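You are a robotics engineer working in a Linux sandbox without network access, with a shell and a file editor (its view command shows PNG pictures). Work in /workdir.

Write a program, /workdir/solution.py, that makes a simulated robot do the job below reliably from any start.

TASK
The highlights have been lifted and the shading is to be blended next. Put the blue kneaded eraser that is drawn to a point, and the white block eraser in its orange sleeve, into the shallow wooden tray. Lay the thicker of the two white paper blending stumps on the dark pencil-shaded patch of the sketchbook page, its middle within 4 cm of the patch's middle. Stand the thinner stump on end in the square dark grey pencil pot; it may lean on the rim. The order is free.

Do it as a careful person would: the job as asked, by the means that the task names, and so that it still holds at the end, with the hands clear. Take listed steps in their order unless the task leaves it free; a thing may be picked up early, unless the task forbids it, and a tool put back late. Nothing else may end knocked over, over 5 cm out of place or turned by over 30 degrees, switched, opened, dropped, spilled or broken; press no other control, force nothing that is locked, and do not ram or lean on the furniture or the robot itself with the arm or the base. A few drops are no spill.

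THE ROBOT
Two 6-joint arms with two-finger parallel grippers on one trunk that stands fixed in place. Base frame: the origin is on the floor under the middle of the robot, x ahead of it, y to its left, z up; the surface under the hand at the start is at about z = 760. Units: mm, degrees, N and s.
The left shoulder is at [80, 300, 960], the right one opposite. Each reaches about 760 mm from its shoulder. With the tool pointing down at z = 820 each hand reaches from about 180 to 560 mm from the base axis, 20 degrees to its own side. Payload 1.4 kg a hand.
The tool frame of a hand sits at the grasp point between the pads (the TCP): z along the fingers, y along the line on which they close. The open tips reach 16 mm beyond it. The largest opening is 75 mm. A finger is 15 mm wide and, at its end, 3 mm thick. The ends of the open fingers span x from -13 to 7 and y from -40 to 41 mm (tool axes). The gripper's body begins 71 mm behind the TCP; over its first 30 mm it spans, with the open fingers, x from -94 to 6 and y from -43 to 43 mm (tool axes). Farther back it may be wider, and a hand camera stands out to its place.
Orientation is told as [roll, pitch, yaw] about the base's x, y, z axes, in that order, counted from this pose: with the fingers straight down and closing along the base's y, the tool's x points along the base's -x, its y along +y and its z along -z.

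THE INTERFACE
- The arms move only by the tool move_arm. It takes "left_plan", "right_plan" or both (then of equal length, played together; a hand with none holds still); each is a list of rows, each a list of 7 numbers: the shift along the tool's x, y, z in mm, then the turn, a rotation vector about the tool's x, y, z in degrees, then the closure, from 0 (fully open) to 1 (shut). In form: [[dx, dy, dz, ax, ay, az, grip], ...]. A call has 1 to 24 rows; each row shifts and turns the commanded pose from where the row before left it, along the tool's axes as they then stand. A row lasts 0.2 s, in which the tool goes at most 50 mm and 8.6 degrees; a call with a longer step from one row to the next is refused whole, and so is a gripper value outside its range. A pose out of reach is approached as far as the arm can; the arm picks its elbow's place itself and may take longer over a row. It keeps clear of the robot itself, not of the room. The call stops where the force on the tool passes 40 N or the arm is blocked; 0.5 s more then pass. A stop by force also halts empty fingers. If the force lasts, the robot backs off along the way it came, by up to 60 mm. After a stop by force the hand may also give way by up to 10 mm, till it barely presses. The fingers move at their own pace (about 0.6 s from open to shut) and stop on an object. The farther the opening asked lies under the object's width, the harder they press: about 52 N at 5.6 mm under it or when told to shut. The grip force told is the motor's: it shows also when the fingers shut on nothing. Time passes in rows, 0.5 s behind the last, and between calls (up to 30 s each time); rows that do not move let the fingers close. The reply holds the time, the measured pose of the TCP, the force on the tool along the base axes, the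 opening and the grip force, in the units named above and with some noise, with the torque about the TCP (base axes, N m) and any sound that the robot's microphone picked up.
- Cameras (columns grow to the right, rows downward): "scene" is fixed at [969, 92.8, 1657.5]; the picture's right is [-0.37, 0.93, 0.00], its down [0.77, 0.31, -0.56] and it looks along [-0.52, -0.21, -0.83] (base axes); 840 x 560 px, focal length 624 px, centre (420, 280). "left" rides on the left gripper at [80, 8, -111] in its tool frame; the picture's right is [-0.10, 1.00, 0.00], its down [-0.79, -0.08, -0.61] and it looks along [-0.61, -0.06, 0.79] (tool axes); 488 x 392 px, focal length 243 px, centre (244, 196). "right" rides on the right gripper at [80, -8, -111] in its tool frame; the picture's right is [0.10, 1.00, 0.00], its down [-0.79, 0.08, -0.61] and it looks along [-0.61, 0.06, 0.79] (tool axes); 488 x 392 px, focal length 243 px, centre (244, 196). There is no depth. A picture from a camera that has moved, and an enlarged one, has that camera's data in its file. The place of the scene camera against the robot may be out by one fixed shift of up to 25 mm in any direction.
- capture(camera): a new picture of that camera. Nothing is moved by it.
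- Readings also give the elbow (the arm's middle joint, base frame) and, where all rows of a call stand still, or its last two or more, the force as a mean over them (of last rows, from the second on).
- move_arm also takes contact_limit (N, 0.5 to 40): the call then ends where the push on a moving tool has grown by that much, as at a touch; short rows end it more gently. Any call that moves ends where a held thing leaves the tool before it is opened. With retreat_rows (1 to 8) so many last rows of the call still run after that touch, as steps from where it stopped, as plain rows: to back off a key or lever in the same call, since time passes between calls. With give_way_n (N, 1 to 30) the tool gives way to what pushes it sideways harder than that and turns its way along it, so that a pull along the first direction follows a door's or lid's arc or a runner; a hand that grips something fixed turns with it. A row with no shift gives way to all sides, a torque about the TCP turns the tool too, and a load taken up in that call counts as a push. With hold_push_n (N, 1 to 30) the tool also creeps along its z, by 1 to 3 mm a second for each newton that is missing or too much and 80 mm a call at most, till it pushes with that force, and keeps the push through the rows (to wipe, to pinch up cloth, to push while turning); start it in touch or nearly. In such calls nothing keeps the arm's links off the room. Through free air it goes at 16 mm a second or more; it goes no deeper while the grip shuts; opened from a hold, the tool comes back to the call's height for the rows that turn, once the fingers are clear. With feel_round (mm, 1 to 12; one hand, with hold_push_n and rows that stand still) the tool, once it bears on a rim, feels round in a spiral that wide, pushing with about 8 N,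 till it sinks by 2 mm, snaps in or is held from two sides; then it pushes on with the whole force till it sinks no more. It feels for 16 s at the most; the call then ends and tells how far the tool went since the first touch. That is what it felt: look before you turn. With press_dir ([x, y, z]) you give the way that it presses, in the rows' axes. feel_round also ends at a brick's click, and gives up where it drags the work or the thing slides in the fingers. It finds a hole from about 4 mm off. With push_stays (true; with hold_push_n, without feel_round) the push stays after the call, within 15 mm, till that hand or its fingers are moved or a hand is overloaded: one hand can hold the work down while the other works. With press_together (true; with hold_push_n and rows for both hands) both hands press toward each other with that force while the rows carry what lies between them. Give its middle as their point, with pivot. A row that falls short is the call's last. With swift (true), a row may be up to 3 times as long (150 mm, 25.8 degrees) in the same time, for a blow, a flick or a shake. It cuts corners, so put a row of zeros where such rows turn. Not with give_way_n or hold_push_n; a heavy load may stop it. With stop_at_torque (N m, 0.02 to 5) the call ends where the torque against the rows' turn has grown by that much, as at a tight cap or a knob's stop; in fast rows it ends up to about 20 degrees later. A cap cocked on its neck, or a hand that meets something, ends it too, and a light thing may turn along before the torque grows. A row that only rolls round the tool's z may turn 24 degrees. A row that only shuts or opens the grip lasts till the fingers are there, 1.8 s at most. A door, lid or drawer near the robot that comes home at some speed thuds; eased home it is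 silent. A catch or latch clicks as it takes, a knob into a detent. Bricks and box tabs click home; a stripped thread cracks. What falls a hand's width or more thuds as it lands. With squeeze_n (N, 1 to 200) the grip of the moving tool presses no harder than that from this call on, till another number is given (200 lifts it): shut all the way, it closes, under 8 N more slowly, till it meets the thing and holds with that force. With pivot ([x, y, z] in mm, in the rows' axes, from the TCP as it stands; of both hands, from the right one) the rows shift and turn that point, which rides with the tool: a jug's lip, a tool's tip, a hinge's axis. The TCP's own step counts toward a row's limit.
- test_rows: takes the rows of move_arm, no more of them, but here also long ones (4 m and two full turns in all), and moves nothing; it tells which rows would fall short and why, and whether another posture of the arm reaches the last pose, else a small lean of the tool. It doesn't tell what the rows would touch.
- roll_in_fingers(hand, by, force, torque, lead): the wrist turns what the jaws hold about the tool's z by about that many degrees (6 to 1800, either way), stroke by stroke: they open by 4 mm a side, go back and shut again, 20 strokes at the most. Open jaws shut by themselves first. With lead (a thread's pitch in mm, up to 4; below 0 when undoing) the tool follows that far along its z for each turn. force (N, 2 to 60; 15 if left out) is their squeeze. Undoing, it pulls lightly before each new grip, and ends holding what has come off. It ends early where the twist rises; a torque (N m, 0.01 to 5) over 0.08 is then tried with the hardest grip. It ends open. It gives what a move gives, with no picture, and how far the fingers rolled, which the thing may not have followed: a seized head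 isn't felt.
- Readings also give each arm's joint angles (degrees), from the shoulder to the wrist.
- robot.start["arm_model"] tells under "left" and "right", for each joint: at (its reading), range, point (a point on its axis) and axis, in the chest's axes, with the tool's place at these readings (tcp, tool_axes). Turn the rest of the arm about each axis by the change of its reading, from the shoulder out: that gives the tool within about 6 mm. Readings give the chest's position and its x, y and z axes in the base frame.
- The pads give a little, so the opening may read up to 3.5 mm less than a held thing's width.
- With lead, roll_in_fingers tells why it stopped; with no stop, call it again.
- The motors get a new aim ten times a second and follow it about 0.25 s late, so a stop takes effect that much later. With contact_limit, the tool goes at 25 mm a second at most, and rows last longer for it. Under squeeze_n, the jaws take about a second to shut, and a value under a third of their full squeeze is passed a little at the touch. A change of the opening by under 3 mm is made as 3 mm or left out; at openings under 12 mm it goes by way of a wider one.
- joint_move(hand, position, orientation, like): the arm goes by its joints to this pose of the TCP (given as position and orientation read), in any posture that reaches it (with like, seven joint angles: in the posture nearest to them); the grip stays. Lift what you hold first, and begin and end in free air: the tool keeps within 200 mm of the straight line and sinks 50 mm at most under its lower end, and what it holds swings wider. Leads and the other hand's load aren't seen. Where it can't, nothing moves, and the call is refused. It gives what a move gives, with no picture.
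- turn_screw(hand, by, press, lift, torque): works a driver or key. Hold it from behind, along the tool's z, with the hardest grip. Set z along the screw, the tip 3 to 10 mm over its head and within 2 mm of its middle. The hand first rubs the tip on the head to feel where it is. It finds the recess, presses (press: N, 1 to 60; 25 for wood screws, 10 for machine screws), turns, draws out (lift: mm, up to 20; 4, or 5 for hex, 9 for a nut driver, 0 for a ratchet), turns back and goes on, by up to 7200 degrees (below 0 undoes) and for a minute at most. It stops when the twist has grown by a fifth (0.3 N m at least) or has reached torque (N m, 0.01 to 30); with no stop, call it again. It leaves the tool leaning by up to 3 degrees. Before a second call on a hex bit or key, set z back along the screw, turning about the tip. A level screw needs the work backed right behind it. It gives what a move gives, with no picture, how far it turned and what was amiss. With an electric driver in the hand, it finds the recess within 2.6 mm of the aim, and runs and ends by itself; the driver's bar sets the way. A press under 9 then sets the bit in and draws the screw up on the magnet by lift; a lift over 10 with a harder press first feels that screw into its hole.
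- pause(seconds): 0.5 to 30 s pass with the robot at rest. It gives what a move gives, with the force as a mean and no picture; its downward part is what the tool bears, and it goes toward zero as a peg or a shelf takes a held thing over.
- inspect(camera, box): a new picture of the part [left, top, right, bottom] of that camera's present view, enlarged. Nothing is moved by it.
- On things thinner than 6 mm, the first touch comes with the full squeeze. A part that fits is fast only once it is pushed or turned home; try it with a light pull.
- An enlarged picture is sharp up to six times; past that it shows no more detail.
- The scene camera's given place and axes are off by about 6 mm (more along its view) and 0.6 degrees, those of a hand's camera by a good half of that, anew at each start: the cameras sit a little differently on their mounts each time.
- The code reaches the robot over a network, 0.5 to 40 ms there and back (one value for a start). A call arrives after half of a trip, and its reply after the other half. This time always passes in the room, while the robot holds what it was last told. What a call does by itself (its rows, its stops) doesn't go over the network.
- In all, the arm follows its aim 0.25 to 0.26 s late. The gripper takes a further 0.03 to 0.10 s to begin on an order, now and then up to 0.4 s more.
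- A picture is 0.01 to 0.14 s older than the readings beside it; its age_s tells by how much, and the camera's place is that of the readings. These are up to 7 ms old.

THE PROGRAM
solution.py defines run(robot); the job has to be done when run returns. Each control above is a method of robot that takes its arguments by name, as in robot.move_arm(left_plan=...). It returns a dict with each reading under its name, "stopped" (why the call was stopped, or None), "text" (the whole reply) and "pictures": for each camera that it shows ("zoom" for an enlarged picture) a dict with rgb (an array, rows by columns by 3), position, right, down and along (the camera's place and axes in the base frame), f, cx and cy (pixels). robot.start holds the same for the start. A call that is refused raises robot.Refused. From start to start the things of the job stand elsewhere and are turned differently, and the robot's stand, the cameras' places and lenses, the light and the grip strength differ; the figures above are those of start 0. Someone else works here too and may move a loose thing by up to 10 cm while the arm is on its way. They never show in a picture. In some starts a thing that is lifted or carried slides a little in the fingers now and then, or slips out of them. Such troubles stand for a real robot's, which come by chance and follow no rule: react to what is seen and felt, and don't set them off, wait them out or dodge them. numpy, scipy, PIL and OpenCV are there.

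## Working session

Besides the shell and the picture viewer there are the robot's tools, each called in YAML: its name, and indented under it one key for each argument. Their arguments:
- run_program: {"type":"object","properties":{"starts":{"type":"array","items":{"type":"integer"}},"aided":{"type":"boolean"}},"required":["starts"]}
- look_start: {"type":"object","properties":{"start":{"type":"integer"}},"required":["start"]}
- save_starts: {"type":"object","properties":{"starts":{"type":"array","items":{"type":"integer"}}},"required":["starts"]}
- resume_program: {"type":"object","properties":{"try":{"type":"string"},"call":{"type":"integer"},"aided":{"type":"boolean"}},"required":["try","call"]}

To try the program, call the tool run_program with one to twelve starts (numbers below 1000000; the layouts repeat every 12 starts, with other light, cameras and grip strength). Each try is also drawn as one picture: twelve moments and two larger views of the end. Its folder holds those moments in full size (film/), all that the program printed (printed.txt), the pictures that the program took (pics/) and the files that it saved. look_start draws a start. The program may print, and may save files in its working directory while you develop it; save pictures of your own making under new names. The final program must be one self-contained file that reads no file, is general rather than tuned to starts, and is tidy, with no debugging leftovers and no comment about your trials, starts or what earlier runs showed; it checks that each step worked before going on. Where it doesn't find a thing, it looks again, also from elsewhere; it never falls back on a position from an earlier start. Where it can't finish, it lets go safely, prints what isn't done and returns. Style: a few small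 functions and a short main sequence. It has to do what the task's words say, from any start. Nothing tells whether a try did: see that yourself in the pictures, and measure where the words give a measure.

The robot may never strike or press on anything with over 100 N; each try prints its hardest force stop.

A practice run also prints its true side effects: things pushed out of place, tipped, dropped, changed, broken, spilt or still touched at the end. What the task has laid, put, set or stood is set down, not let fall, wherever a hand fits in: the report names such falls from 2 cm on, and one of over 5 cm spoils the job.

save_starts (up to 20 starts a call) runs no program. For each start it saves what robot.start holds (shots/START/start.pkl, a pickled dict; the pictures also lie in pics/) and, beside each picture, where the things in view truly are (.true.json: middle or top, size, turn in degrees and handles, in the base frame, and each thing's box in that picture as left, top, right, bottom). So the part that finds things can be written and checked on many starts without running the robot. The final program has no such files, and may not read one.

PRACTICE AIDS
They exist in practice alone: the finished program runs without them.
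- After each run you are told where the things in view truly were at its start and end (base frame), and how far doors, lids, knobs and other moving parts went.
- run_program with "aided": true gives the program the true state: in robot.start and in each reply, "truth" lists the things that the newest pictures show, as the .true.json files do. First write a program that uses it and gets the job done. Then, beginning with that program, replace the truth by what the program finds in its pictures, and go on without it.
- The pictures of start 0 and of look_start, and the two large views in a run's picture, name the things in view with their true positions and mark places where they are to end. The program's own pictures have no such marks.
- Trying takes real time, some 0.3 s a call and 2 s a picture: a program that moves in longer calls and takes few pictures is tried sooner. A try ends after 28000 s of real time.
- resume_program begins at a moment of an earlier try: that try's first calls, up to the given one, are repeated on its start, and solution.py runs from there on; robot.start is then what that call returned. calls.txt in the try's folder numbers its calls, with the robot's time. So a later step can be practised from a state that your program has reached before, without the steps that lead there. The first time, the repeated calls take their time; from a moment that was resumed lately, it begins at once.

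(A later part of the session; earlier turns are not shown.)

```bash
cd /workdir; cat parts/a_head.py parts/b_sight.py
```

```text
"""Tidy a drawing desk: both erasers into the tray, the thick blending stump onto
the shaded patch, the thin one upright into the pencil pot.

Things are found by fitting their known shapes to pictures: first in the scene
camera, then in the hand's camera as the hand comes near. Heights are found by
touch. Lengths are in mm and angles in degrees, in the base frame.
"""
from collections import namedtuple
from contextlib import suppress
from dataclasses import dataclass, replace
from itertools import product

import cv2
import numpy as np
from scipy.spatial import Delaunay
from scipy.spatial.transform import Rotation

TABLE = 760.0
FLOOR = TABLE + 3  # between the cloth and the page or the tray's bottom
DESK = np.array([500.0, 0.0, TABLE])  # the middle of what the arms can reach
UP = np.array([0.0, 0.0, 1.0])
TOOL_DOWN = np.diag([-1.0, 1.0, -1.0])

# Length, width and height of the things of the job.
SIZES = {
    "kneaded eraser": (46, 25, 17),
    "block eraser": (58, 22, 13),
    "thick stump": (145, 12, 12),
    "thin stump": (130, 8, 8),
    "tray": (190, 110, 18),
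    "pot": (78, 78, 98),
    "patch": (195, 70, 5),
    "headphones": (190, 190, 85),
}
GOALS = {"kneaded eraser": "tray", "block eraser": "tray", "thick stump": "patch", "thin stump": "pot"}


class Setback(Exception):
    """A step did not work; the job goes on from a fresh look."""


@dataclass
class Thing:
    name: str
    xy: np.ndarray
    yaw: float
    score: float = 0.0
    floor: float = FLOOR  # the height of what it lies on

    @property
    def size(self):
        return SIZES[self.name]

    @property
    def axis(self):
        return heading(self.yaw)

    def at(self, z):
        return np.append(self.xy, z)

    def local(self, points):
        """Offsets of points from the middle, along and across the thing."""
        return (np.asarray(points)[..., :2] - self.xy) @ turn(UP * self.yaw)[:2, :2]

    def corners(self, bottom, top):
        half = np.array(self.size[:2]) / 2
        return np.array([self.at(z) + turn(UP * self.yaw) @ [*half * signs, 0]
                         for z in (bottom, top) for signs in product((-1, 1), repeat=2)])


def turn(vector):
    return Rotation.from_rotvec(vector, degrees=True).as_matrix()


def turn_vector(matrix):
    return Rotation.from_matrix(matrix).as_rotvec(degrees=True)


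def heading(yaw):
    return np.array([np.cos(np.radians(yaw)), np.sin(np.radians(yaw)), 0.0])


def norm(vector):
    return np.linalg.norm(vector, axis=-1)


def dot(a, b):
    return np.sum(a * b, axis=-1)


# ---------------------------------------------------------------- reading pictures

Colour = namedtuple("Colour", "light red blue")  # logarithms of blue, of red / green and of blue / red


class View:
    """A picture whose colours can be read at points of the room."""

    def __init__(self, picture, tint):
        self.origin = np.array(picture["position"], "f4")
        right, down, along = (np.array(picture[key]) for key in ("right", "down", "along"))
        self.lens = np.column_stack([picture["f"] * right + picture["cx"] * along,
                                     picture["f"] * down + picture["cy"] * along, along]).astype("f4")
        rgb = cv2.GaussianBlur(picture["rgb"].astype("f4"), (0, 0), 1) / tint
        red, green, blue = cv2.split(np.log(rgb / np.percentile(rgb[..., 1], 90) + 0.025))
        self.layers = np.array([blue, red - green, blue - red], "f4")
        self.layers[:, [0, -1], :] = self.layers[:, :, [0, -1]] = np.nan

    def pixels(self, points):
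        rays = (points.astype("f4") - self.origin) @ self.lens
        return (rays[..., :2] / np.maximum(rays[..., 2:], 1)).astype("i4")

    def hide(self, corners):
        """Blank out a convex body and what lies behind it."""
        mask = cv2.fillConvexPoly(np.zeros(self.layers.shape[1:], "u1"), cv2.convexHull(self.pixels(corners)), 1)
        self.layers[:, cv2.dilate(mask, np.ones((7, 7))) > 0] = np.nan

    def colours(self, points):
        _, rows, columns = self.layers.shape
        column, row = np.moveaxis(self.pixels(points), -1, 0)
        index = row.clip(0, rows - 1) * columns + column.clip(0, columns - 1)
        return Colour(*self.layers.reshape(3, -1).take(index, 1))

    def prober(self, middles, axis, rounded):
        """A reader of colours at offsets (along, across, up) from each of the middles.

        For a rounded thing, across is taken square to the line of sight.
        """
        side = np.cross(self.origin - middles if rounded else UP, axis).reshape(-1, 1, 3)
        side, middles = (side / norm(side)[..., None]).astype("f4"), middles[:, None].astype("f4")

        def probe(*offsets):
            along, across, up = (np.float32(o).reshape(-1, 1) for o in np.broadcast_arrays(*offsets))
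            return self.colours(middles + np.float32(along * axis + up * UP) + across * side)

        return probe


def tint_of(picture):
    """The colour that white paper has in this light."""
    rgb = cv2.blur(picture["rgb"], (5, 5)).reshape(-1, 3).astype("f4")
    rgb = rgb[(rgb.min(1) > 0.6 * rgb.max(1)) & (rgb.max(1) < 250)]
    white = np.median(rgb[rgb.min(1) >= np.percentile(rgb.min(1), 85)], 0)
    return white / white[1]


def matched_tint(picture, scene, tint):
    """The colour of white in another camera, from the grey things that it shows as well as the scene camera."""
    points = square(DESK, 600, 6)
    own, known = View(picture, tint).colours(points), View(scene, tint).colours(points)
    both = np.all([(abs(c.red) < 0.3) & (abs(c.blue) < 0.5) & (c.light > -1.3) for c in (own, known)], 0)
    if both.sum() < 50:
        return tint
    red, blue = np.median((own.red - known.red)[both]), np.median((own.blue - known.blue)[both])
    return tint * np.exp([red, 0, red + blue])


def ramp(value, none, full):
    """Evidence that grows from 0 to 1 as the value goes from `none` to `full`."""
    return np.clip((value - none) / (full - none), 0, 1)


def within(value, low, high, soft):
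    return ramp(np.minimum(value - low, high - value), -soft, soft)


def share(evidence, parts=1):
    """The mean of evidence, multiplied over its parts. What is out of sight counts for a little over half."""
    evidence = np.where(np.isnan(evidence), 0.65, evidence)
    return evidence.reshape(len(evidence), parts, -1).mean(-1).prod(-1)


def grey(colour):
    return within(colour.red, -0.15, 0.22, 0.05) * within(colour.blue, -0.55, 0.25, 0.1)


def pale(colour):
    return grey(colour) * ramp(colour.light, -1.8, -1.4) * ramp(colour.red + colour.blue, 0.14, 0.06)


def dark(colour):
    return within(colour.red, -0.2, 0.3, 0.05) * within(colour.blue, -0.85, 0.3, 0.1) * ramp(colour.light, -0.4, -0.8)


def teal(colour):
    return within(colour.red, -0.42, -0.14, 0.04) * within(colour.blue, 0.07, 0.55, 0.04)


def cream(colour):
    return within(colour.red, 0.03, 0.26, 0.04) * within(colour.blue, -0.55, 0, 0.05)


def wood(colour, glare=0.0):
    return within(colour.red, 0.16 - glare / 3, 0.48, 0.04) * within(colour.blue, -1.15, glare - 0.42, 0.08)


def lime(colour):
    return ramp(colour.red, 0, -0.1) * ramp(colour.blue, -0.5, -0.8)


def cloth(colour):
    return ramp(colour.blue, -1.0, -1.2)


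# ---------------------------------------------------------------- how the things look

def oval(length, width, count=20):
    angles = np.linspace(0, 2 * np.pi, count, endpoint=False) - np.pi / 4
    return length / 2 * np.cos(angles), width / 2 * np.sin(angles)


def frame(length, width, count=24):
    along, across = oval(2, 2, count)
    reach = np.maximum(abs(along), abs(across))
    return length / 2 * along / reach, width / 2 * across / reach


def ridge(probe, along, width, up):
    """Evidence of a pale rod: lighter than the shade along its sides, and of another tint than what lies beside it."""
    core, evidence, shaded = probe(along, 0, up), 1, 0
    for side in (-1, 1):
        flank, rim, halo, beside = (probe(along, side * (width / 2 + out), up) for out in (-2, 1, 3, 5))
        shade, tint = core.light - np.minimum(rim.light, halo.light), beside.blue - core.blue
        lighter, tinted = ramp(shade, 0.03, 0.13), np.maximum(ramp(tint, 0, 0.04), ramp(tint, -0.02, -0.12))
        evidence = evidence * grey(flank) * (0.8 * np.maximum(lighter, tinted) + 0.2 * np.minimum(lighter, tinted))
        shaded = np.maximum(shaded, ramp(shade, 0.06, 0.16))
    return evidence * shaded * pale(core)


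def stump_likeness(probe, length, width, height):
    """A pale rod that ends in slim, darker tips."""
    def slim(along):
        core, sides = probe(along, 0, height / 2), [probe(along, across, height / 2) for across in (-8, 8)]
        return grey(core) * np.minimum(*[np.maximum(ramp(side.light - core.light, 0.02, 0.12),
                                                    ramp(core.blue - side.blue, 0.15, 0.4)) for side in sides])

    ends = np.repeat([-1, 1], 2)
    shaft = ridge(probe, np.linspace(-1, 1, 14) * (length / 2 - 1.6 * width), width, height / 2)
    neck, tip, beyond = (ends * (length / 2 + np.tile(out, 2)) for out in ((-24, -30), (-4, -7), (6, 12)))
    necks, tips = probe(neck, 0, height / 2), probe(tip, 0, height / 2)
    darker = 0.6 * grey(tips) * ramp(necks.light - tips.light, 0.05, 0.3)
    return (share(shaft, 2) * (0.35 + 0.65 * share(np.maximum(slim(tip), darker)))
            * (0.5 + 0.5 * share(1 - np.maximum(slim(beyond), ridge(probe, beyond, width, height / 2)))))


def kneaded_likeness(probe, length, width, height):
    """A teal drop whose point lies along its axis. Fingers may have pressed it narrower."""
    def drop(length, width):
        along, across = oval(length, width)
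        return probe(along, across * (1 - 0.7 * along / length), height / 2)

    core, inside, outside = drop(length - 11, 7), drop(length - 11, width - 11), drop(length + 13, width + 13)
    strength = share(within(core.red, -0.38, -0.19, 0.03))
    return share(teal(core), 4) * (0.6 + 0.4 * share(teal(inside))) * share(1 - teal(outside), 2) * (0.6 + 0.4 * strength)


def block_likeness(probe, length, width, height):
    """A white end, an orange sleeve with light lettering, and a white strip. Glare may turn the sleeve grey."""
    end = probe(np.tile([12, 25], 4), np.repeat([-7.5, -3, 3, 7.5], 2), height)
    around = probe(np.tile([17, 34], 4), [-17, -8, -14, -3, 14, 3, 17, 8], height)
    along = np.linspace(-21, 4, 7)
    sleeve, beside = (probe(np.tile(along, 2), np.repeat([-across, across], 7), height) for across in (7.5, 19))
    orange = (ramp(sleeve.red - end.red.mean(-1, keepdims=True), 0.04, 0.12) * ramp(sleeve.red, 0.75, 0.65)
              * ramp(end.blue.mean(-1, keepdims=True) - sleeve.blue, 0.0, 0.15))
    glaring = 0.9 * grey(sleeve) * np.maximum(cloth(beside), wood(beside))
    letters = probe(along, 0, height).light.mean(-1) - sleeve.light.reshape(-1, 2, 7).mean(-1).max(-1)
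    strip = grey(probe(-27.5, [-7, 0, 7], height))
    return (share(pale(end)) ** 2 * share(np.fmax(orange, glaring), 2) * (0.5 + 0.5 * share(ramp(letters, 0.03, 0.13)))
            * (0.6 + 0.4 * share(strip)) * (0.4 + 0.6 * share(ramp(end.light - around.light, 0.05, 0.4))))


def tray_likeness(probe, length, width, height):
    """Wood that ends on all four sides, with no cloth showing inside."""
    def ring(out):
        return probe(*frame(length + out, width + out, 32), height)

    rim = np.nan_to_num(np.fmax(wood(ring(-6), 0.1), wood(ring(-20), 0.1)), nan=0.9)
    outside = np.nan_to_num(1 - wood(ring(15)), nan=0.8)
    inside = np.nan_to_num(1 - cloth(ring(-42)), nan=1)
    return np.sqrt(share(rim * outside * inside, 4) * share(np.fmax(wood(ring(-42), 0.2), wood(ring(-80), 0.2))))


def pot_likeness(probe, length, width, height):
    """A dark grey box with a darker hollow, among things of other colours."""
    rim, hollow = probe(*frame(length - 3, width - 3), height), probe(*frame(length - 16, width - 16), height)
    base = probe(*frame(length - 10, width - 10), 4)
    outside = sum(share(1 - dark(probe(*frame(length + 14, width + 14), up))) for up in (0, height))
    return (share(dark(rim)) * share(dark(base)) * share(dark(hollow))
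            * share(ramp(rim.light - hollow.light, 0.03, 0.15)) * np.minimum(1, np.sqrt(outside)))


def patch_likeness(probe, length, width, height):
    """A dark half oval on the light page, whose straight side, on its left, is the page's edge."""
    angles, left = np.radians(np.linspace(8, 172, 21)), 0.38 * width
    inside, outside = (probe((length / 2 + out) * np.cos(angles),
                             left - np.minimum((width + 10 + out) * np.sin(angles), width + out), height)
                       for out in (-7, 6))
    along = np.linspace(-0.4, 0.4, 9) * length
    straight, edge = probe(along, left - 7, height), probe(along, left + 7, height)
    return (share(grey(inside) * pale(outside) * ramp(outside.light - inside.light, 0.1, 0.4), 3)
            * share(grey(straight)) * (0.4 + 0.6 * share(1 - grey(edge))))


def headphones_likeness(probe, length, width, height):
    along, across = np.meshgrid(*[np.linspace(-55, 55, 9)] * 2)
    return ramp(np.nan_to_num(lime(probe(along, across, height / 2))).mean(-1), 0, 0.3)


def cream_rod(probe, along):
    """Evidence of the thin stump in the air, where the cloth's glow tints it."""
    core = probe(along, 0, 0)
    evidence = cream(core)
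    for side in (-1, 1):
        flank, beside = probe(along, 2 * side, 0), probe(along, 7 * side, 0)
        contrast = np.maximum((core.light - beside.light) / 3, abs(core.blue - beside.blue))
        evidence = evidence * ramp(core.light - flank.light, 0.5, 0.25) * ramp(contrast, 0.04, 0.12)
    return evidence


def foot_likeness(probe):
    """A shaft that begins a little way from the point, which is too slim and dim to count."""
    shaft = np.linspace(15, 81, 12)
    blends_in = 0.5 * np.min([cream(probe(shaft, across, 0)) for across in (-7, 0, 7)], 0)
    return (share(np.maximum(cream_rod(probe, shaft), blends_in), 3) * share(ramp(probe(shaft, 0, 0).light, -2.4, -0.6))
            * (0.2 + 0.8 * share(1 - cream_rod(probe, [7, 3, -1, -5]))))


def stump_middle(probe, length, width, height):
    core, ring = probe(0, 0, height / 2), probe(*oval(width + 3, width + 3, 8), height / 2)
    return pale(core) * ramp(core.light - ring.light, 0.08, 0.16)


# For each thing: its likeness, the least score that counts, a quick test for its middle,
# the step of the search, and the turn after which it looks the same.
Look = namedtuple("Look", "likeness least sieve spacing period")
LOOKS = {
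    "kneaded eraser": Look(kneaded_likeness, 0.75, lambda probe, *size: teal(probe(0, 0, 8)), 3, 360),
    "block eraser": Look(block_likeness, 0.68, lambda probe, *size: pale(probe(*oval(36, 36), 13)), 3.5, 360),
    "thick stump": Look(stump_likeness, 0.6, stump_middle, 3, 180),
    "thin stump": Look(stump_likeness, 0.55, stump_middle, 2.5, 180),
    "tray": Look(tray_likeness, 0.53, lambda probe, *size: wood(probe(*oval(80, 80), 4), 0.2), 7, 180),
    "pot": Look(pot_likeness, 0.45, lambda probe, *size: dark(probe(0, 0, 50)), 6, 90),
    "patch": Look(patch_likeness, 0.42, lambda probe, *size: grey(probe(*oval(50, 50), 5)), 9, 360),
    "headphones": Look(headphones_likeness, 0.4, lambda probe, *size: lime(probe(*oval(70, 70), 40)), 16, 1),
}


def square(middle, reach, spacing):
    offsets = np.arange(-int(reach / spacing), int(reach / spacing) + 1) * spacing
    return middle + np.stack(np.meshgrid(offsets, offsets, 0), -1).reshape(-1, 3)


def table_outline(view):
    """The outline round the table's cloth, drawn out to the far side, where the picture may end early."""
    points = square(DESK, 800, 4)
    side = int(np.sqrt(len(points)))
    seen = np.nan_to_num(cloth(view.colours(points))).reshape(side, side) > 0.5
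    seen = cv2.morphologyEx(cv2.medianBlur(seen.astype("u1"), 3), cv2.MORPH_OPEN, np.ones((7, 7)))
    points = points[cv2.dilate(seen, np.ones((5, 5))).ravel() > 0, :2]
    return Delaunay(cv2.convexHull(np.vstack([points, points + [400, 0]]).astype("f4"))[:, 0])


def best_fits(view, name, middles, yaws):
    scores = np.array([LOOKS[name].likeness(view.prober(middles, heading(yaw), "stump" in name), *SIZES[name]) for yaw in yaws])
    return scores.max(0), yaws[scores.argmax(0)]


def find(view, name, middle, reach, count=1, outline=None, yaw=None):
    """The places near a point on a level surface that look most like the thing, the best first."""
    _, _, sieve, spacing, period = LOOKS[name]
    length, width, height = SIZES[name]
    turn_step = min(15, 208 * spacing / length)
    middles = square(middle, reach, spacing)
    if outline is not None:
        middles = middles[outline.find_simplex(middles[:, :2]) >= 0]
    middles = middles[(sieve(view.prober(middles, heading(0), False), *SIZES[name]) > 0.3).any(-1)]
    if not len(middles):
        return []
    yaws = np.arange(0, period, turn_step) if yaw is None else yaw + np.arange(-4, 5) * min(turn_step, 5)
    scores, yaws = best_fits(view, name, middles, yaws)
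    found = []
    for _ in range(count + 2):
        best = scores.argmax()
        near = square(middles[best], max(8, 1.5 * spacing), spacing / 4)
        fine, fine_yaws = best_fits(view, name, near, yaws[best] + np.linspace(-1, 1, 9) * turn_step)
        top = fine >= 0.97 * fine.max()
        found.append(Thing(name, near[top, :2].mean(0), fine_yaws[top].mean(), fine.max(), middle[2]))
        scores[(abs(found[-1].local(middles)) < [length / 2 + 20, width / 2 + 8]).all(-1)] = 0
    return sorted(found, key=lambda thing: -thing.score)[:count]


def sight(view, thing, reach, lenience=1.0, aligned=False):
    """The thing as a view shows it near where it is thought to be (if `aligned`, turned much as thought), or None."""
    found = find(view, thing.name, thing.at(thing.floor), reach, yaw=thing.yaw if aligned else None)
    return turned_like(found[0], thing) if found and found[0].score > LOOKS[thing.name].least * lenience else None


def turned_like(seen, known):
    """The sighting with that of its equal-looking turns which is nearest to the known one."""
    period = LOOKS[seen.name].period
    return replace(seen, yaw=known.yaw + (seen.yaw - known.yaw + period / 2) % period - period / 2)


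def recognise(view, known):
    """The thing close to its known place. A hand's camera is not quite where it is read, so the height is fitted too."""
    def belief(seen):
        return seen.score * np.exp(-((seen.floor - FLOOR) / 40) ** 2 - (norm(seen.xy - known.xy) / 70) ** 2)

    fits = [sight(view, replace(known, floor=FLOOR + lift), 45, 0.7, True) for lift in range(-24, 25, 8)]
    return max(filter(None, fits), key=belief, default=None)


def foot_error(view, foot, axis):
    """How far, across the line of sight, a held stump's lower end is from where it is reckoned to be."""
    line = (foot - view.origin) / norm(foot - view.origin)
    feet = square(foot, 60, 2)
    scores = np.max([foot_likeness(view.prober(feet, turn(line * tilt) @ axis, True)) for tilt in range(-28, 29, 4)], 0)
    scores = scores * (1 - 0.5 * (norm(feet - foot) / 70) ** 2)
    if scores.max() < 0.3:
        return None
    error = feet[(scores > 0.9 * scores.max()) & (norm(feet - feet[scores.argmax()]) < 15)].mean(0) - foot
    return error - dot(error, line) * line


def pot_is_filled(view, pot):
    """Whether a piece of a stump shows in the pot's mouth or over its rim."""
    def in_mouth(probe):
        core, sides = probe([-4, 0, 4], 0, 0), [probe([-4, 0, 4], across, 0) for across in (-8, 8)]
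        return share(grey(core) * ramp(core.light - np.maximum(sides[0].light, sides[1].light), 0.3, 0.6))

    def over_rim(probe):
        along = np.linspace(2, 20, 7)
        return share(cream_rod(probe, along) * ramp(probe(along, 0, 0).light, -2.6, -2.2))

    spots = square(pot.at(TABLE + pot.size[2]), 55, 1.5)
    inset = pot.size[0] / 2 - abs(pot.local(spots)).max(-1)
    leans = [turn(heading(yaw) * 18) @ UP for yaw in range(0, 360, 30)]
    return (max(in_mouth(view.prober(spots[inset > 9], heading(yaw), True)).max() for yaw in range(0, 180, 15)) > 0.8
            or max(over_rim(view.prober(spots[(inset > 2) & (inset < 12)], lean, True)).max() for lean in leans) > 0.8)
```

```bash
cd /workdir; cat parts/c_arm.py parts/d_plan.py parts/e_hand.py
```

```text
# ---------------------------------------------------------------- the arm's geometry

ARM_FOOT = np.array([60.0, 300.0, 960.0])  # of the left arm; the right one mirrors it
SHOULDER, UPPER_ARM, FOREARM, WRIST = 20.0, 263.9, 252.3, 73.9
FOREARM_KINK = 13.8
TCP_FROM_WRIST = np.array([44.0, 0.0, 166.5])
JOINT_LOW = np.array([-110.0, -60.0, 28.0, -88.0, 2.0, -118.0])
JOINT_HIGH = np.array([110.0, 118.0, 165.0, 88.0, 178.0, 118.0])
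TRUNK_FRONT, TRUNK_TOP = 145.0, 860.0
MIRROR = {"left": np.array([1, 1, 1]), "right": np.array([1, -1, 1])}
FINGERTIP = np.array([-2.0, 0.0, 16.0])


def joints_for(side, position, axes):
    """The six joint angles for tool poses (arrays of them, too); NaN out of reach."""
    x, z = axes[..., 0] * MIRROR[side], axes[..., 2] * MIRROR[side]
    wrist = (position - axes @ TCP_FROM_WRIST) * MIRROR[side] - ARM_FOOT
    radius = norm(wrist[..., :2])
    out = wrist * [1, 1, 0] / radius[..., None]
    swing = np.arcsin(np.clip(dot(z, np.cross(UP, out)), -1, 1))
    pitch = np.arctan2(dot(z, out), z[..., 2]) % (2 * np.pi)
    hinge = np.sin(pitch)[..., None] * UP - np.cos(pitch)[..., None] * out
    roll = np.arctan2(dot(x, np.cross(z, hinge)), -dot(x, hinge))
    r, h = radius - SHOULDER - WRIST * np.sin(pitch), wrist[..., 2] - WRIST * np.cos(pitch)
    cosine = (r * r + h * h - UPPER_ARM**2 - FOREARM**2) / (2 * UPPER_ARM * FOREARM)
    bend = np.arccos(np.where(abs(cosine) <= 1, cosine, np.nan))
    lift = np.arctan2(r, h) - np.arctan2(FOREARM * np.sin(bend), UPPER_ARM + FOREARM * np.cos(bend))
    angles = [-np.arctan2(out[..., 1], out[..., 0]), lift, bend, pitch - lift - bend, swing, roll]
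    return np.degrees(np.stack(angles, -1)) + [0, 0, FOREARM_KINK, -FOREARM_KINK, 90, 0]


def pose_for(side, joints):
    """The tool's position and axes at six joint angles."""
    out = heading(-joints[0])
    slopes = np.radians(np.cumsum(joints[1:4]) - [0, FOREARM_KINK, 0])
    upper, fore, link = (np.sin(s) * out + np.cos(s) * UP for s in slopes)
    hinge = np.cross(link, np.cross(UP, out))
    z = turn(hinge * (joints[4] - 90)) @ link
    x = turn(-z * joints[5]) @ -hinge
    wrist = ARM_FOOT + SHOULDER * out + UPPER_ARM * upper + FOREARM * fore + WRIST * link
    x, z, wrist = x * MIRROR[side], z * MIRROR[side], wrist * MIRROR[side]
    axes = np.column_stack([x, np.cross(z, x), z])
    return wrist + axes @ TCP_FROM_WRIST, axes


def joint_room(side, position, axes):
    """Degrees left to the nearest joint limit, where 1.5 mm of reach count as one; negative where there are none."""
    joints = joints_for(side, position, axes)
    span, longest = ((UPPER_ARM + FOREARM) * np.cos(np.radians(elbow - FOREARM_KINK) / 2)
                     for elbow in (joints[..., 2], JOINT_LOW[2]))
    room = np.minimum(joints - JOINT_LOW, JOINT_HIGH - joints).min(-1)
    return np.nan_to_num(np.minimum(room, (longest - span) / 1.5), nan=-99)


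def above(side, position, axes, height):
    """Straight above a pose where the arm reaches that, else back towards its shoulder as well."""
    inward = (ARM_FOOT * MIRROR[side] - position) * [1, 1, 0]
    options = [position + height * (UP + slant * inward / norm(inward)) for slant in (0.0, 0.3, 0.6, 1.0)]
    return next((option for option in options if joint_room(side, option, axes) > -2), options[-1])


def hull(gap):
    """Points on the outside of the hand in tool axes: (fingers, everything behind them)."""
    fingers = [(x, s * (gap / 2 + 3 + 0.25 * (16 - z)), z)
               for z, back in ((16, -9), (0, -25), (-16, -42), (-33, -60))
               for x in np.linspace(back, 5, 3) for s in (-1, 1)]
    wide = max(45, gap / 2 + 25)
    body = list(product(np.linspace(-94, 6, 5), (-wide, 0, wide), (-52, -90)))
    wrist = list(product((-76, -44, -12), (-32, 32), (-125, -165, -200)))
    camera = list(product((45, 70, 96), (-20, 20), (-110, -135)))
    return np.array(fingers), np.array(body + wrist + camera, float)


def silhouette(gap):
    """The corners, in tool axes, of what the hand hides from its own camera: two fingers and the body."""
    finger = ((5, 16, 2), (-9, 16, 2), (5, -30, 13), (-60, -33, 8), (5, -52, 24), (-90, -52, 24))
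    fingers = [[(x, side * (gap / 2 + out), z) for x, z, thickness in finger for out in (0, thickness)] for side in (-1, 1)]
    return [np.array(part) for part in (*fingers, list(product((-94, 6), (-50, 50), (-55, -100))))]


def distance_to(thing, points):
    """How far points lie from a thing; of the tray only the rim counts."""
    beyond = abs(thing.local(points)) - np.array(thing.size[:2]) / 2
    aside = norm(np.maximum(beyond, 0)) + np.minimum(beyond.max(-1), 0)
    aside = abs(aside) if thing.name == "tray" else aside
    above = points[..., 2] - TABLE - thing.size[2]
    return np.hypot(np.maximum(aside, 0), np.maximum(above, 0)) + np.minimum(np.maximum(aside, above), 0)


def crowding(room):
    """A cost for the room, in mm, that is left to the nearest obstacle."""
    return 3 * np.clip(1 - room / 30, 0, 1) ** 2


def strain(side, position, axes, gap, obstacles):
    """A cost for tool poses that grows near joint limits, obstacles and the trunk."""
    fingers, body = (position[..., None, :] + part @ np.swapaxes(axes, -1, -2) for part in hull(gap))
    off_trunk = np.maximum(body[..., 0] - TRUNK_FRONT, body[..., 2] - TRUNK_TOP)
    room = np.minimum(body[..., 2] - TABLE - 15, off_trunk - 10).min(-1)
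    for thing in obstacles:
        room = np.minimum(room, distance_to(thing, body).min(-1))
        room = np.minimum(room, distance_to(thing, fingers).min(-1) + 6)
    slack = joint_room(side, position, axes)
    cost = crowding(room) + 2 * np.clip(1 - slack / 20, 0, 1) ** 2
    return np.where((room > 4) & (slack > 3), cost, np.inf)


# ---------------------------------------------------------------- choosing how to grip and set down

GRIP_SHIFTS = {"kneaded eraser": (0,), "block eraser": (0, -10, 10),
               "thick stump": (0, -20, 20, -38, 38, -50, 50), "thin stump": (0, -20, 20, -42, 42)}
SPARE_GAP = 24.0  # the fingers come down this much wider than the thing
LOOK_HEIGHT = 105.0
CARRY_HEIGHT = 50.0
POT_APPROACH = 154.0  # the stump's foot starts this far above the pot's floor


@dataclass
class Grip:
    """A way to take a lying thing from above, closing across it."""
    side: str
    shift: float  # of the pads along the thing, from its middle
    flip: float   # 0: the camera is on the side that the thing's axis points to; 180: opposite
    lean: float   # along the thing, fingertips away from the camera
    roll: float   # about the thing

    def pose(self, thing):
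        """The tool's pose with the pads beside the thing and the lower fingertip on the floor."""
        axes = (turn(UP * (thing.yaw + self.flip + 180)) @ turn([self.roll, 0, 0])
                @ turn([0, -self.lean, 0]) @ TOOL_DOWN)
        tip_height = 7 * abs(axes[2, 0]) + (thing.size[1] + SPARE_GAP) / 2 * abs(axes[2, 1])
        middle = thing.at(thing.floor + thing.size[2] / 2) + self.shift * thing.axis
        tips = middle + axes[:, 2] * (tip_height - thing.size[2] / 2) / axes[2, 2]
        return tips - axes @ FINGERTIP, axes

    def look_pose(self, thing):
        """A pose above, from which the hand's camera sees the whole thing."""
        position, axes = replace(self, shift=self.shift / 3).pose(thing)
        back = -axes[:, 2] if self.lean > 0 else UP
        return position + LOOK_HEIGHT * back, axes


def held_at(position, axes, thing):
    """A lying thing's middle and axes, told in the frame of the tool that grips it."""
    return (thing.at(thing.floor + thing.size[2] / 2) - position) @ axes, axes.T @ turn(UP * thing.yaw)


def lying_places(thing, spots, obstacles):
    """Middles, axes and costs for a thing that lies at one of the spots (xy, yaw, cost)."""
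    xy, yaws, costs = map(np.array, zip(*spots))
    middles = np.column_stack([xy, np.full(len(xy), FLOOR + thing.size[2] / 2)])
    frames = turn(np.outer(yaws, UP))
    points = middles[:, None] + np.linspace(-0.5, 0.5, 7)[:, None] * thing.size[0] * frames[:, None, :, 0]
    return middles, frames, costs + sum(crowding(distance_to(other, points).min(-1)) for other in obstacles)


def goal_places(thing, goal, obstacles):
    """Places on the patch's middle or in either half of the tray, best along it."""
    alongs, askew = ((0,), 2.0) if goal.name == "patch" else ((-38, 38), 0.3)
    return lying_places(thing, [(goal.xy + along * goal.axis[:2], goal.yaw + spin, askew * np.sin(np.radians(spin)) ** 2)
                                for along, spin in product(alongs, range(0, 360, 15))], obstacles)


def standing_places(thing, pot, eye):
    """Places for a stump on either end in the pot's middle, leaning to a corner and not seen end on by the scene camera."""
    line = (eye - pot.at(TABLE + 100)) / norm(eye - pot.at(TABLE + 100))
    places = []
    for corner, (tilt, cost) in product(pot.yaw + np.arange(45, 360, 90), ((12, 0.0), (16, 0.8))):
        lean = turn(heading(corner + 90) * tilt)
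        cost += 1.5 * ramp(norm(np.cross(line, lean @ UP)), 0.4, 0.1)
        places += [(pot.at(FLOOR) + lean @ UP * thing.size[0] / 2, lean @ turn(UP * spin) @ turn([0, end, 0]), cost)
                   for end, spin in product((90, -90), range(0, 360, 10))]
    return tuple(map(np.array, zip(*places)))


def best_place(side, held, places, rise, obstacles, like=None):
    """The cheapest tool pose that puts the held thing in one of the places: (cost, position, axes)."""
    middles, frames, costs = places
    axes = frames @ held[1].T
    positions = middles - axes @ held[0]
    able = joint_room(side, positions, axes) > 3
    if able.any():
        positions, axes = positions[able], axes[able]
        costs = (costs[able] + strain(side, positions, axes, 30, obstacles)
                 + 0.5 * strain(side, positions + rise * UP, axes, 30, obstacles))
        if like is not None:
            costs += norm(turn_vector(like.T @ axes)) / 300
        best = np.argmin(costs)
        if np.isfinite(costs[best]):
            return costs[best], positions[best], axes[best]
    return np.inf, None, None


def choose_grip(thing, places, rise, obstacles, failed=(), anywhere=False):
    """The grip, of either hand, that best serves taking the thing and setting it down: (cost, grip).

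    Grips like those that have failed cost more. With `anywhere`, the thing counts as lying wherever it is easy to take.
    """
    leans = (0, 10, -10, 20, 30, 40, 46) + ((-18, -25) if thing.name == "thin stump" else ())
    gap = thing.size[1] + SPARE_GAP
    ranked = []
    for values in product(MIRROR, GRIP_SHIFTS[thing.name], (0, 180), leans, (0, -6, 6, -12, 12)):
        grip = Grip(*values)
        cost = (grip.lean / 30) ** 2 + (grip.roll / 7) ** 2 + (grip.shift / 45) ** 2
        cost += 0.5 * sum((other.side, other.flip, other.lean) == (grip.side, grip.flip, grip.lean) for other in failed)
        if not anywhere:
            position, axes = grip.pose(thing)
            stations = np.array([position, position + CARRY_HEIGHT * UP, grip.look_pose(thing)[0]])
            cost += strain(grip.side, stations, axes[None], gap, obstacles) @ [1, 0.25, 0.25]
        ranked.append((cost, grip))
    best_cost, best = np.inf, None
    for cost, grip in sorted(ranked, key=lambda entry: entry[0]):
        if cost >= best_cost:
            break
        cost += best_place(grip.side, held_at(*grip.pose(thing), thing), places, rise, obstacles)[0]
        if cost < best_cost:
            best_cost, best = cost, grip
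    return best_cost, best


# ---------------------------------------------------------------- moving a hand

OPEN_GAP = 75.0
FRICTION_LAG = np.array([0.12, 0.6, 0.25, 0.25, 0.15, 0.2])  # degrees that each joint trails its aim
TOUCH_RANGE = 32.0  # how far from the reckoned height a surface may be felt
PARK_JOINTS = np.array([-66.0, 20.0, 80.0, 70.0, 90.0, 0.0])

Load = namedtuple("Load", "held points source")  # how a thing sits in the hand, and the pose that took it


class Hand:
    """One arm. Its joints are soft, so it keeps the commanded pose (aim) beside the one it reads."""

    def __init__(self, robot, side, tint):
        self.robot, self.side = robot, side
        self.tint = matched_tint(robot.start["pictures"][side], robot.start["pictures"]["scene"], tint)
        self.closure = 0.0
        self.load = None
        self.note(robot.start)
        self.aim = self.position, self.axes

    def note(self, reply):
        self.position = np.array(reply[f"{self.side}_position"])
        angles = reply[f"{self.side}_orientation"]
        self.axes = Rotation.from_euler("xyz", angles, degrees=True).as_matrix() @ TOOL_DOWN
        self.joints = np.delete(reply[f"{self.side}_joint angles"], 2)
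        self.gap = reply[f"{self.side}_finger_gap"]

    def view(self):
        view = View(self.robot.capture(camera=self.side)["pictures"][self.side], self.tint)
        for part in silhouette(self.gap):
            view.hide(self.position + part @ self.axes.T)
        return view

    def play(self, rows, **options):
        for first in range(0, len(rows), 24):
            plan = [[*map(float, row), self.closure] for row in rows[first:first + 24]]
            try:
                reply = self.robot.move_arm(**{f"{self.side}_plan": plan}, **options)
            except self.robot.Refused as refusal:
                reply = {**self.robot.pause(seconds=0.5), "stopped": str(refusal)}
            self.note(reply)
            if reply["stopped"] or (self.load and self.gap < 2):
                self.aim = self.position, self.axes
                raise Setback(reply["stopped"] or "it slipped from the fingers")

    def follow(self, poses, stride=30.0):
        """Go through the poses in straight lines, by at most `stride` mm a row."""
        rows = []
        for position, axes in poses:
            shift, spin = position - self.aim[0], turn_vector(self.aim[1].T @ axes)
            count = int(max(1, np.ceil(norm(shift) / stride), np.ceil(norm(spin) / 8)))
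            rows += [[*shift @ self.aim[1] @ turn(spin * i / count) / count, *spin / count] for i in range(count)]
            self.aim = position, axes
        self.play(rows)

    def set_gap(self, gap, **options):
        self.closure = float(np.clip(1 - gap / OPEN_GAP, 0, 1))
        self.play([np.zeros(6)] * 4, **options)

    def shut(self):
        """Close till the fingers stand still, which takes a while with a light squeeze."""
        gap = np.inf
        while gap - self.gap > 1:
            gap = self.gap
            self.set_gap(0)

    def travel(self, position, axes, obstacles=()):
        """Swing to a pose by the joints, high when empty and low over the table when laden."""
        start, goal = self.joints, joints_for(self.side, position, axes)
        if np.isnan(goal).any():
            raise Setback("a pose is out of reach")
        points = np.vstack([*hull(self.gap), *(self.load.points if self.load else ())])
        lowest = TABLE + (40 if self.load else 150)
        margins = [(other, 45 if other.size[2] > 50 else 20) for other in obstacles]
        poses = []
        for joints in np.linspace(start, goal, 2 + int(abs(goal - start).max() / 4)):
            for _ in range(90):
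                pose = pose_for(self.side, joints)
                placed = pose[0] + points @ pose[1].T
                if placed[:, 2].min() > lowest and all(distance_to(o, placed).min() > margin for o, margin in margins):
                    break
                joints[1] -= 0.5
            poses.append(pose)
        self.follow(poses + [(position, axes)], 45.0)

    def reach(self, position, axes, stride=10.0):
        """Go to a pose close by, leading each joint by what its friction holds it back."""
        goal, lead = joints_for(self.side, position, axes), joints_for(self.side, *self.aim) - self.joints
        if np.isnan(goal).any():
            raise Setback("a pose is out of reach")
        way = np.sign(goal - self.joints) * (abs(goal - self.joints) > 0.1)
        lead = np.nan_to_num(lead)
        lead = np.where(way == 0, lead, way * np.maximum(way * lead, FRICTION_LAG))
        self.follow([pose_for(self.side, goal + lead)], stride)

    def lower_to(self, position, axes):
        """Come down to a pose in free air, the last bit in a move of its own."""
        if self.position[2] > position[2] + 15 or norm((position - self.position)[:2]) > 4:
            self.reach(position + 8 * UP, axes)
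        self.reach(position, axes)

    def touch_down(self, position, axes):
        """Sink towards a pose, and past it if need be, till the hand stops following; then stop pressing."""
        step = max(3.5, norm((position - ARM_FOOT * MIRROR[self.side])[:2]) / 100)  # stretched out, the arm has more play
        heights = [self.position[2]]
        while len(heights) < 3 or heights[-3] - heights[-1] > 0.4 * step:
            if heights[-1] < position[2] - TOUCH_RANGE:
                raise Setback("the hand felt nothing under it")
            self.reach(np.append(position[:2], heights[-1] - step), axes)
            heights.append(self.position[2])
        lead = np.nan_to_num(joints_for(self.side, *self.aim) - self.joints)
        self.follow([pose_for(self.side, self.joints + np.clip(lead, -FRICTION_LAG, FRICTION_LAG))])
        if heights[-1] > position[2] + TOUCH_RANGE:
            raise Setback("the hand met something on its way down")

    def touch_along(self, position, axes, ray, onward=0.0):
        """Touch down at a pose that is known only to lie along a camera's ray; returns how far it was out.

        The height that is felt tells where on the ray it is. The hand ends there, shifted by `onward`.
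        """
        self.touch_down(position, axes)
        error = ray * (self.position[2] - position[2]) / ray[2]
        position = position + error + onward
        if norm(position - self.position) > 6:
            self.rise(10)
            self.lower_to(position + 8 * UP, axes)
            self.touch_down(position, axes)
        return error

    def rise(self, height):
        self.reach(above(self.side, self.position, self.axes, height), self.axes)

    def let_go(self):
        """Open slowly, so that nothing is flicked or rolled, and lift the hand clear."""
        self.load, gap = None, self.gap
        self.set_gap(gap + 8)
        self.set_gap(max(gap, 6) + 21)
        self.rise(110)

    def set_down(self, position, axes, obstacles):
        self.travel(position + CARRY_HEIGHT * UP, axes, obstacles)
        self.lower_to(position + 28 * UP, axes)
        if self.gap > 14:  # at the touch, shut fingers would bite into putty; narrow openings cannot be held
            self.closure = 1 - self.gap / OPEN_GAP
        self.touch_down(position, axes)
        self.let_go()

    def park(self):
        self.closure = 0.0
        if abs(self.joints - PARK_JOINTS).max() > 8:
            self.travel(*pose_for(self.side, PARK_JOINTS))
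```

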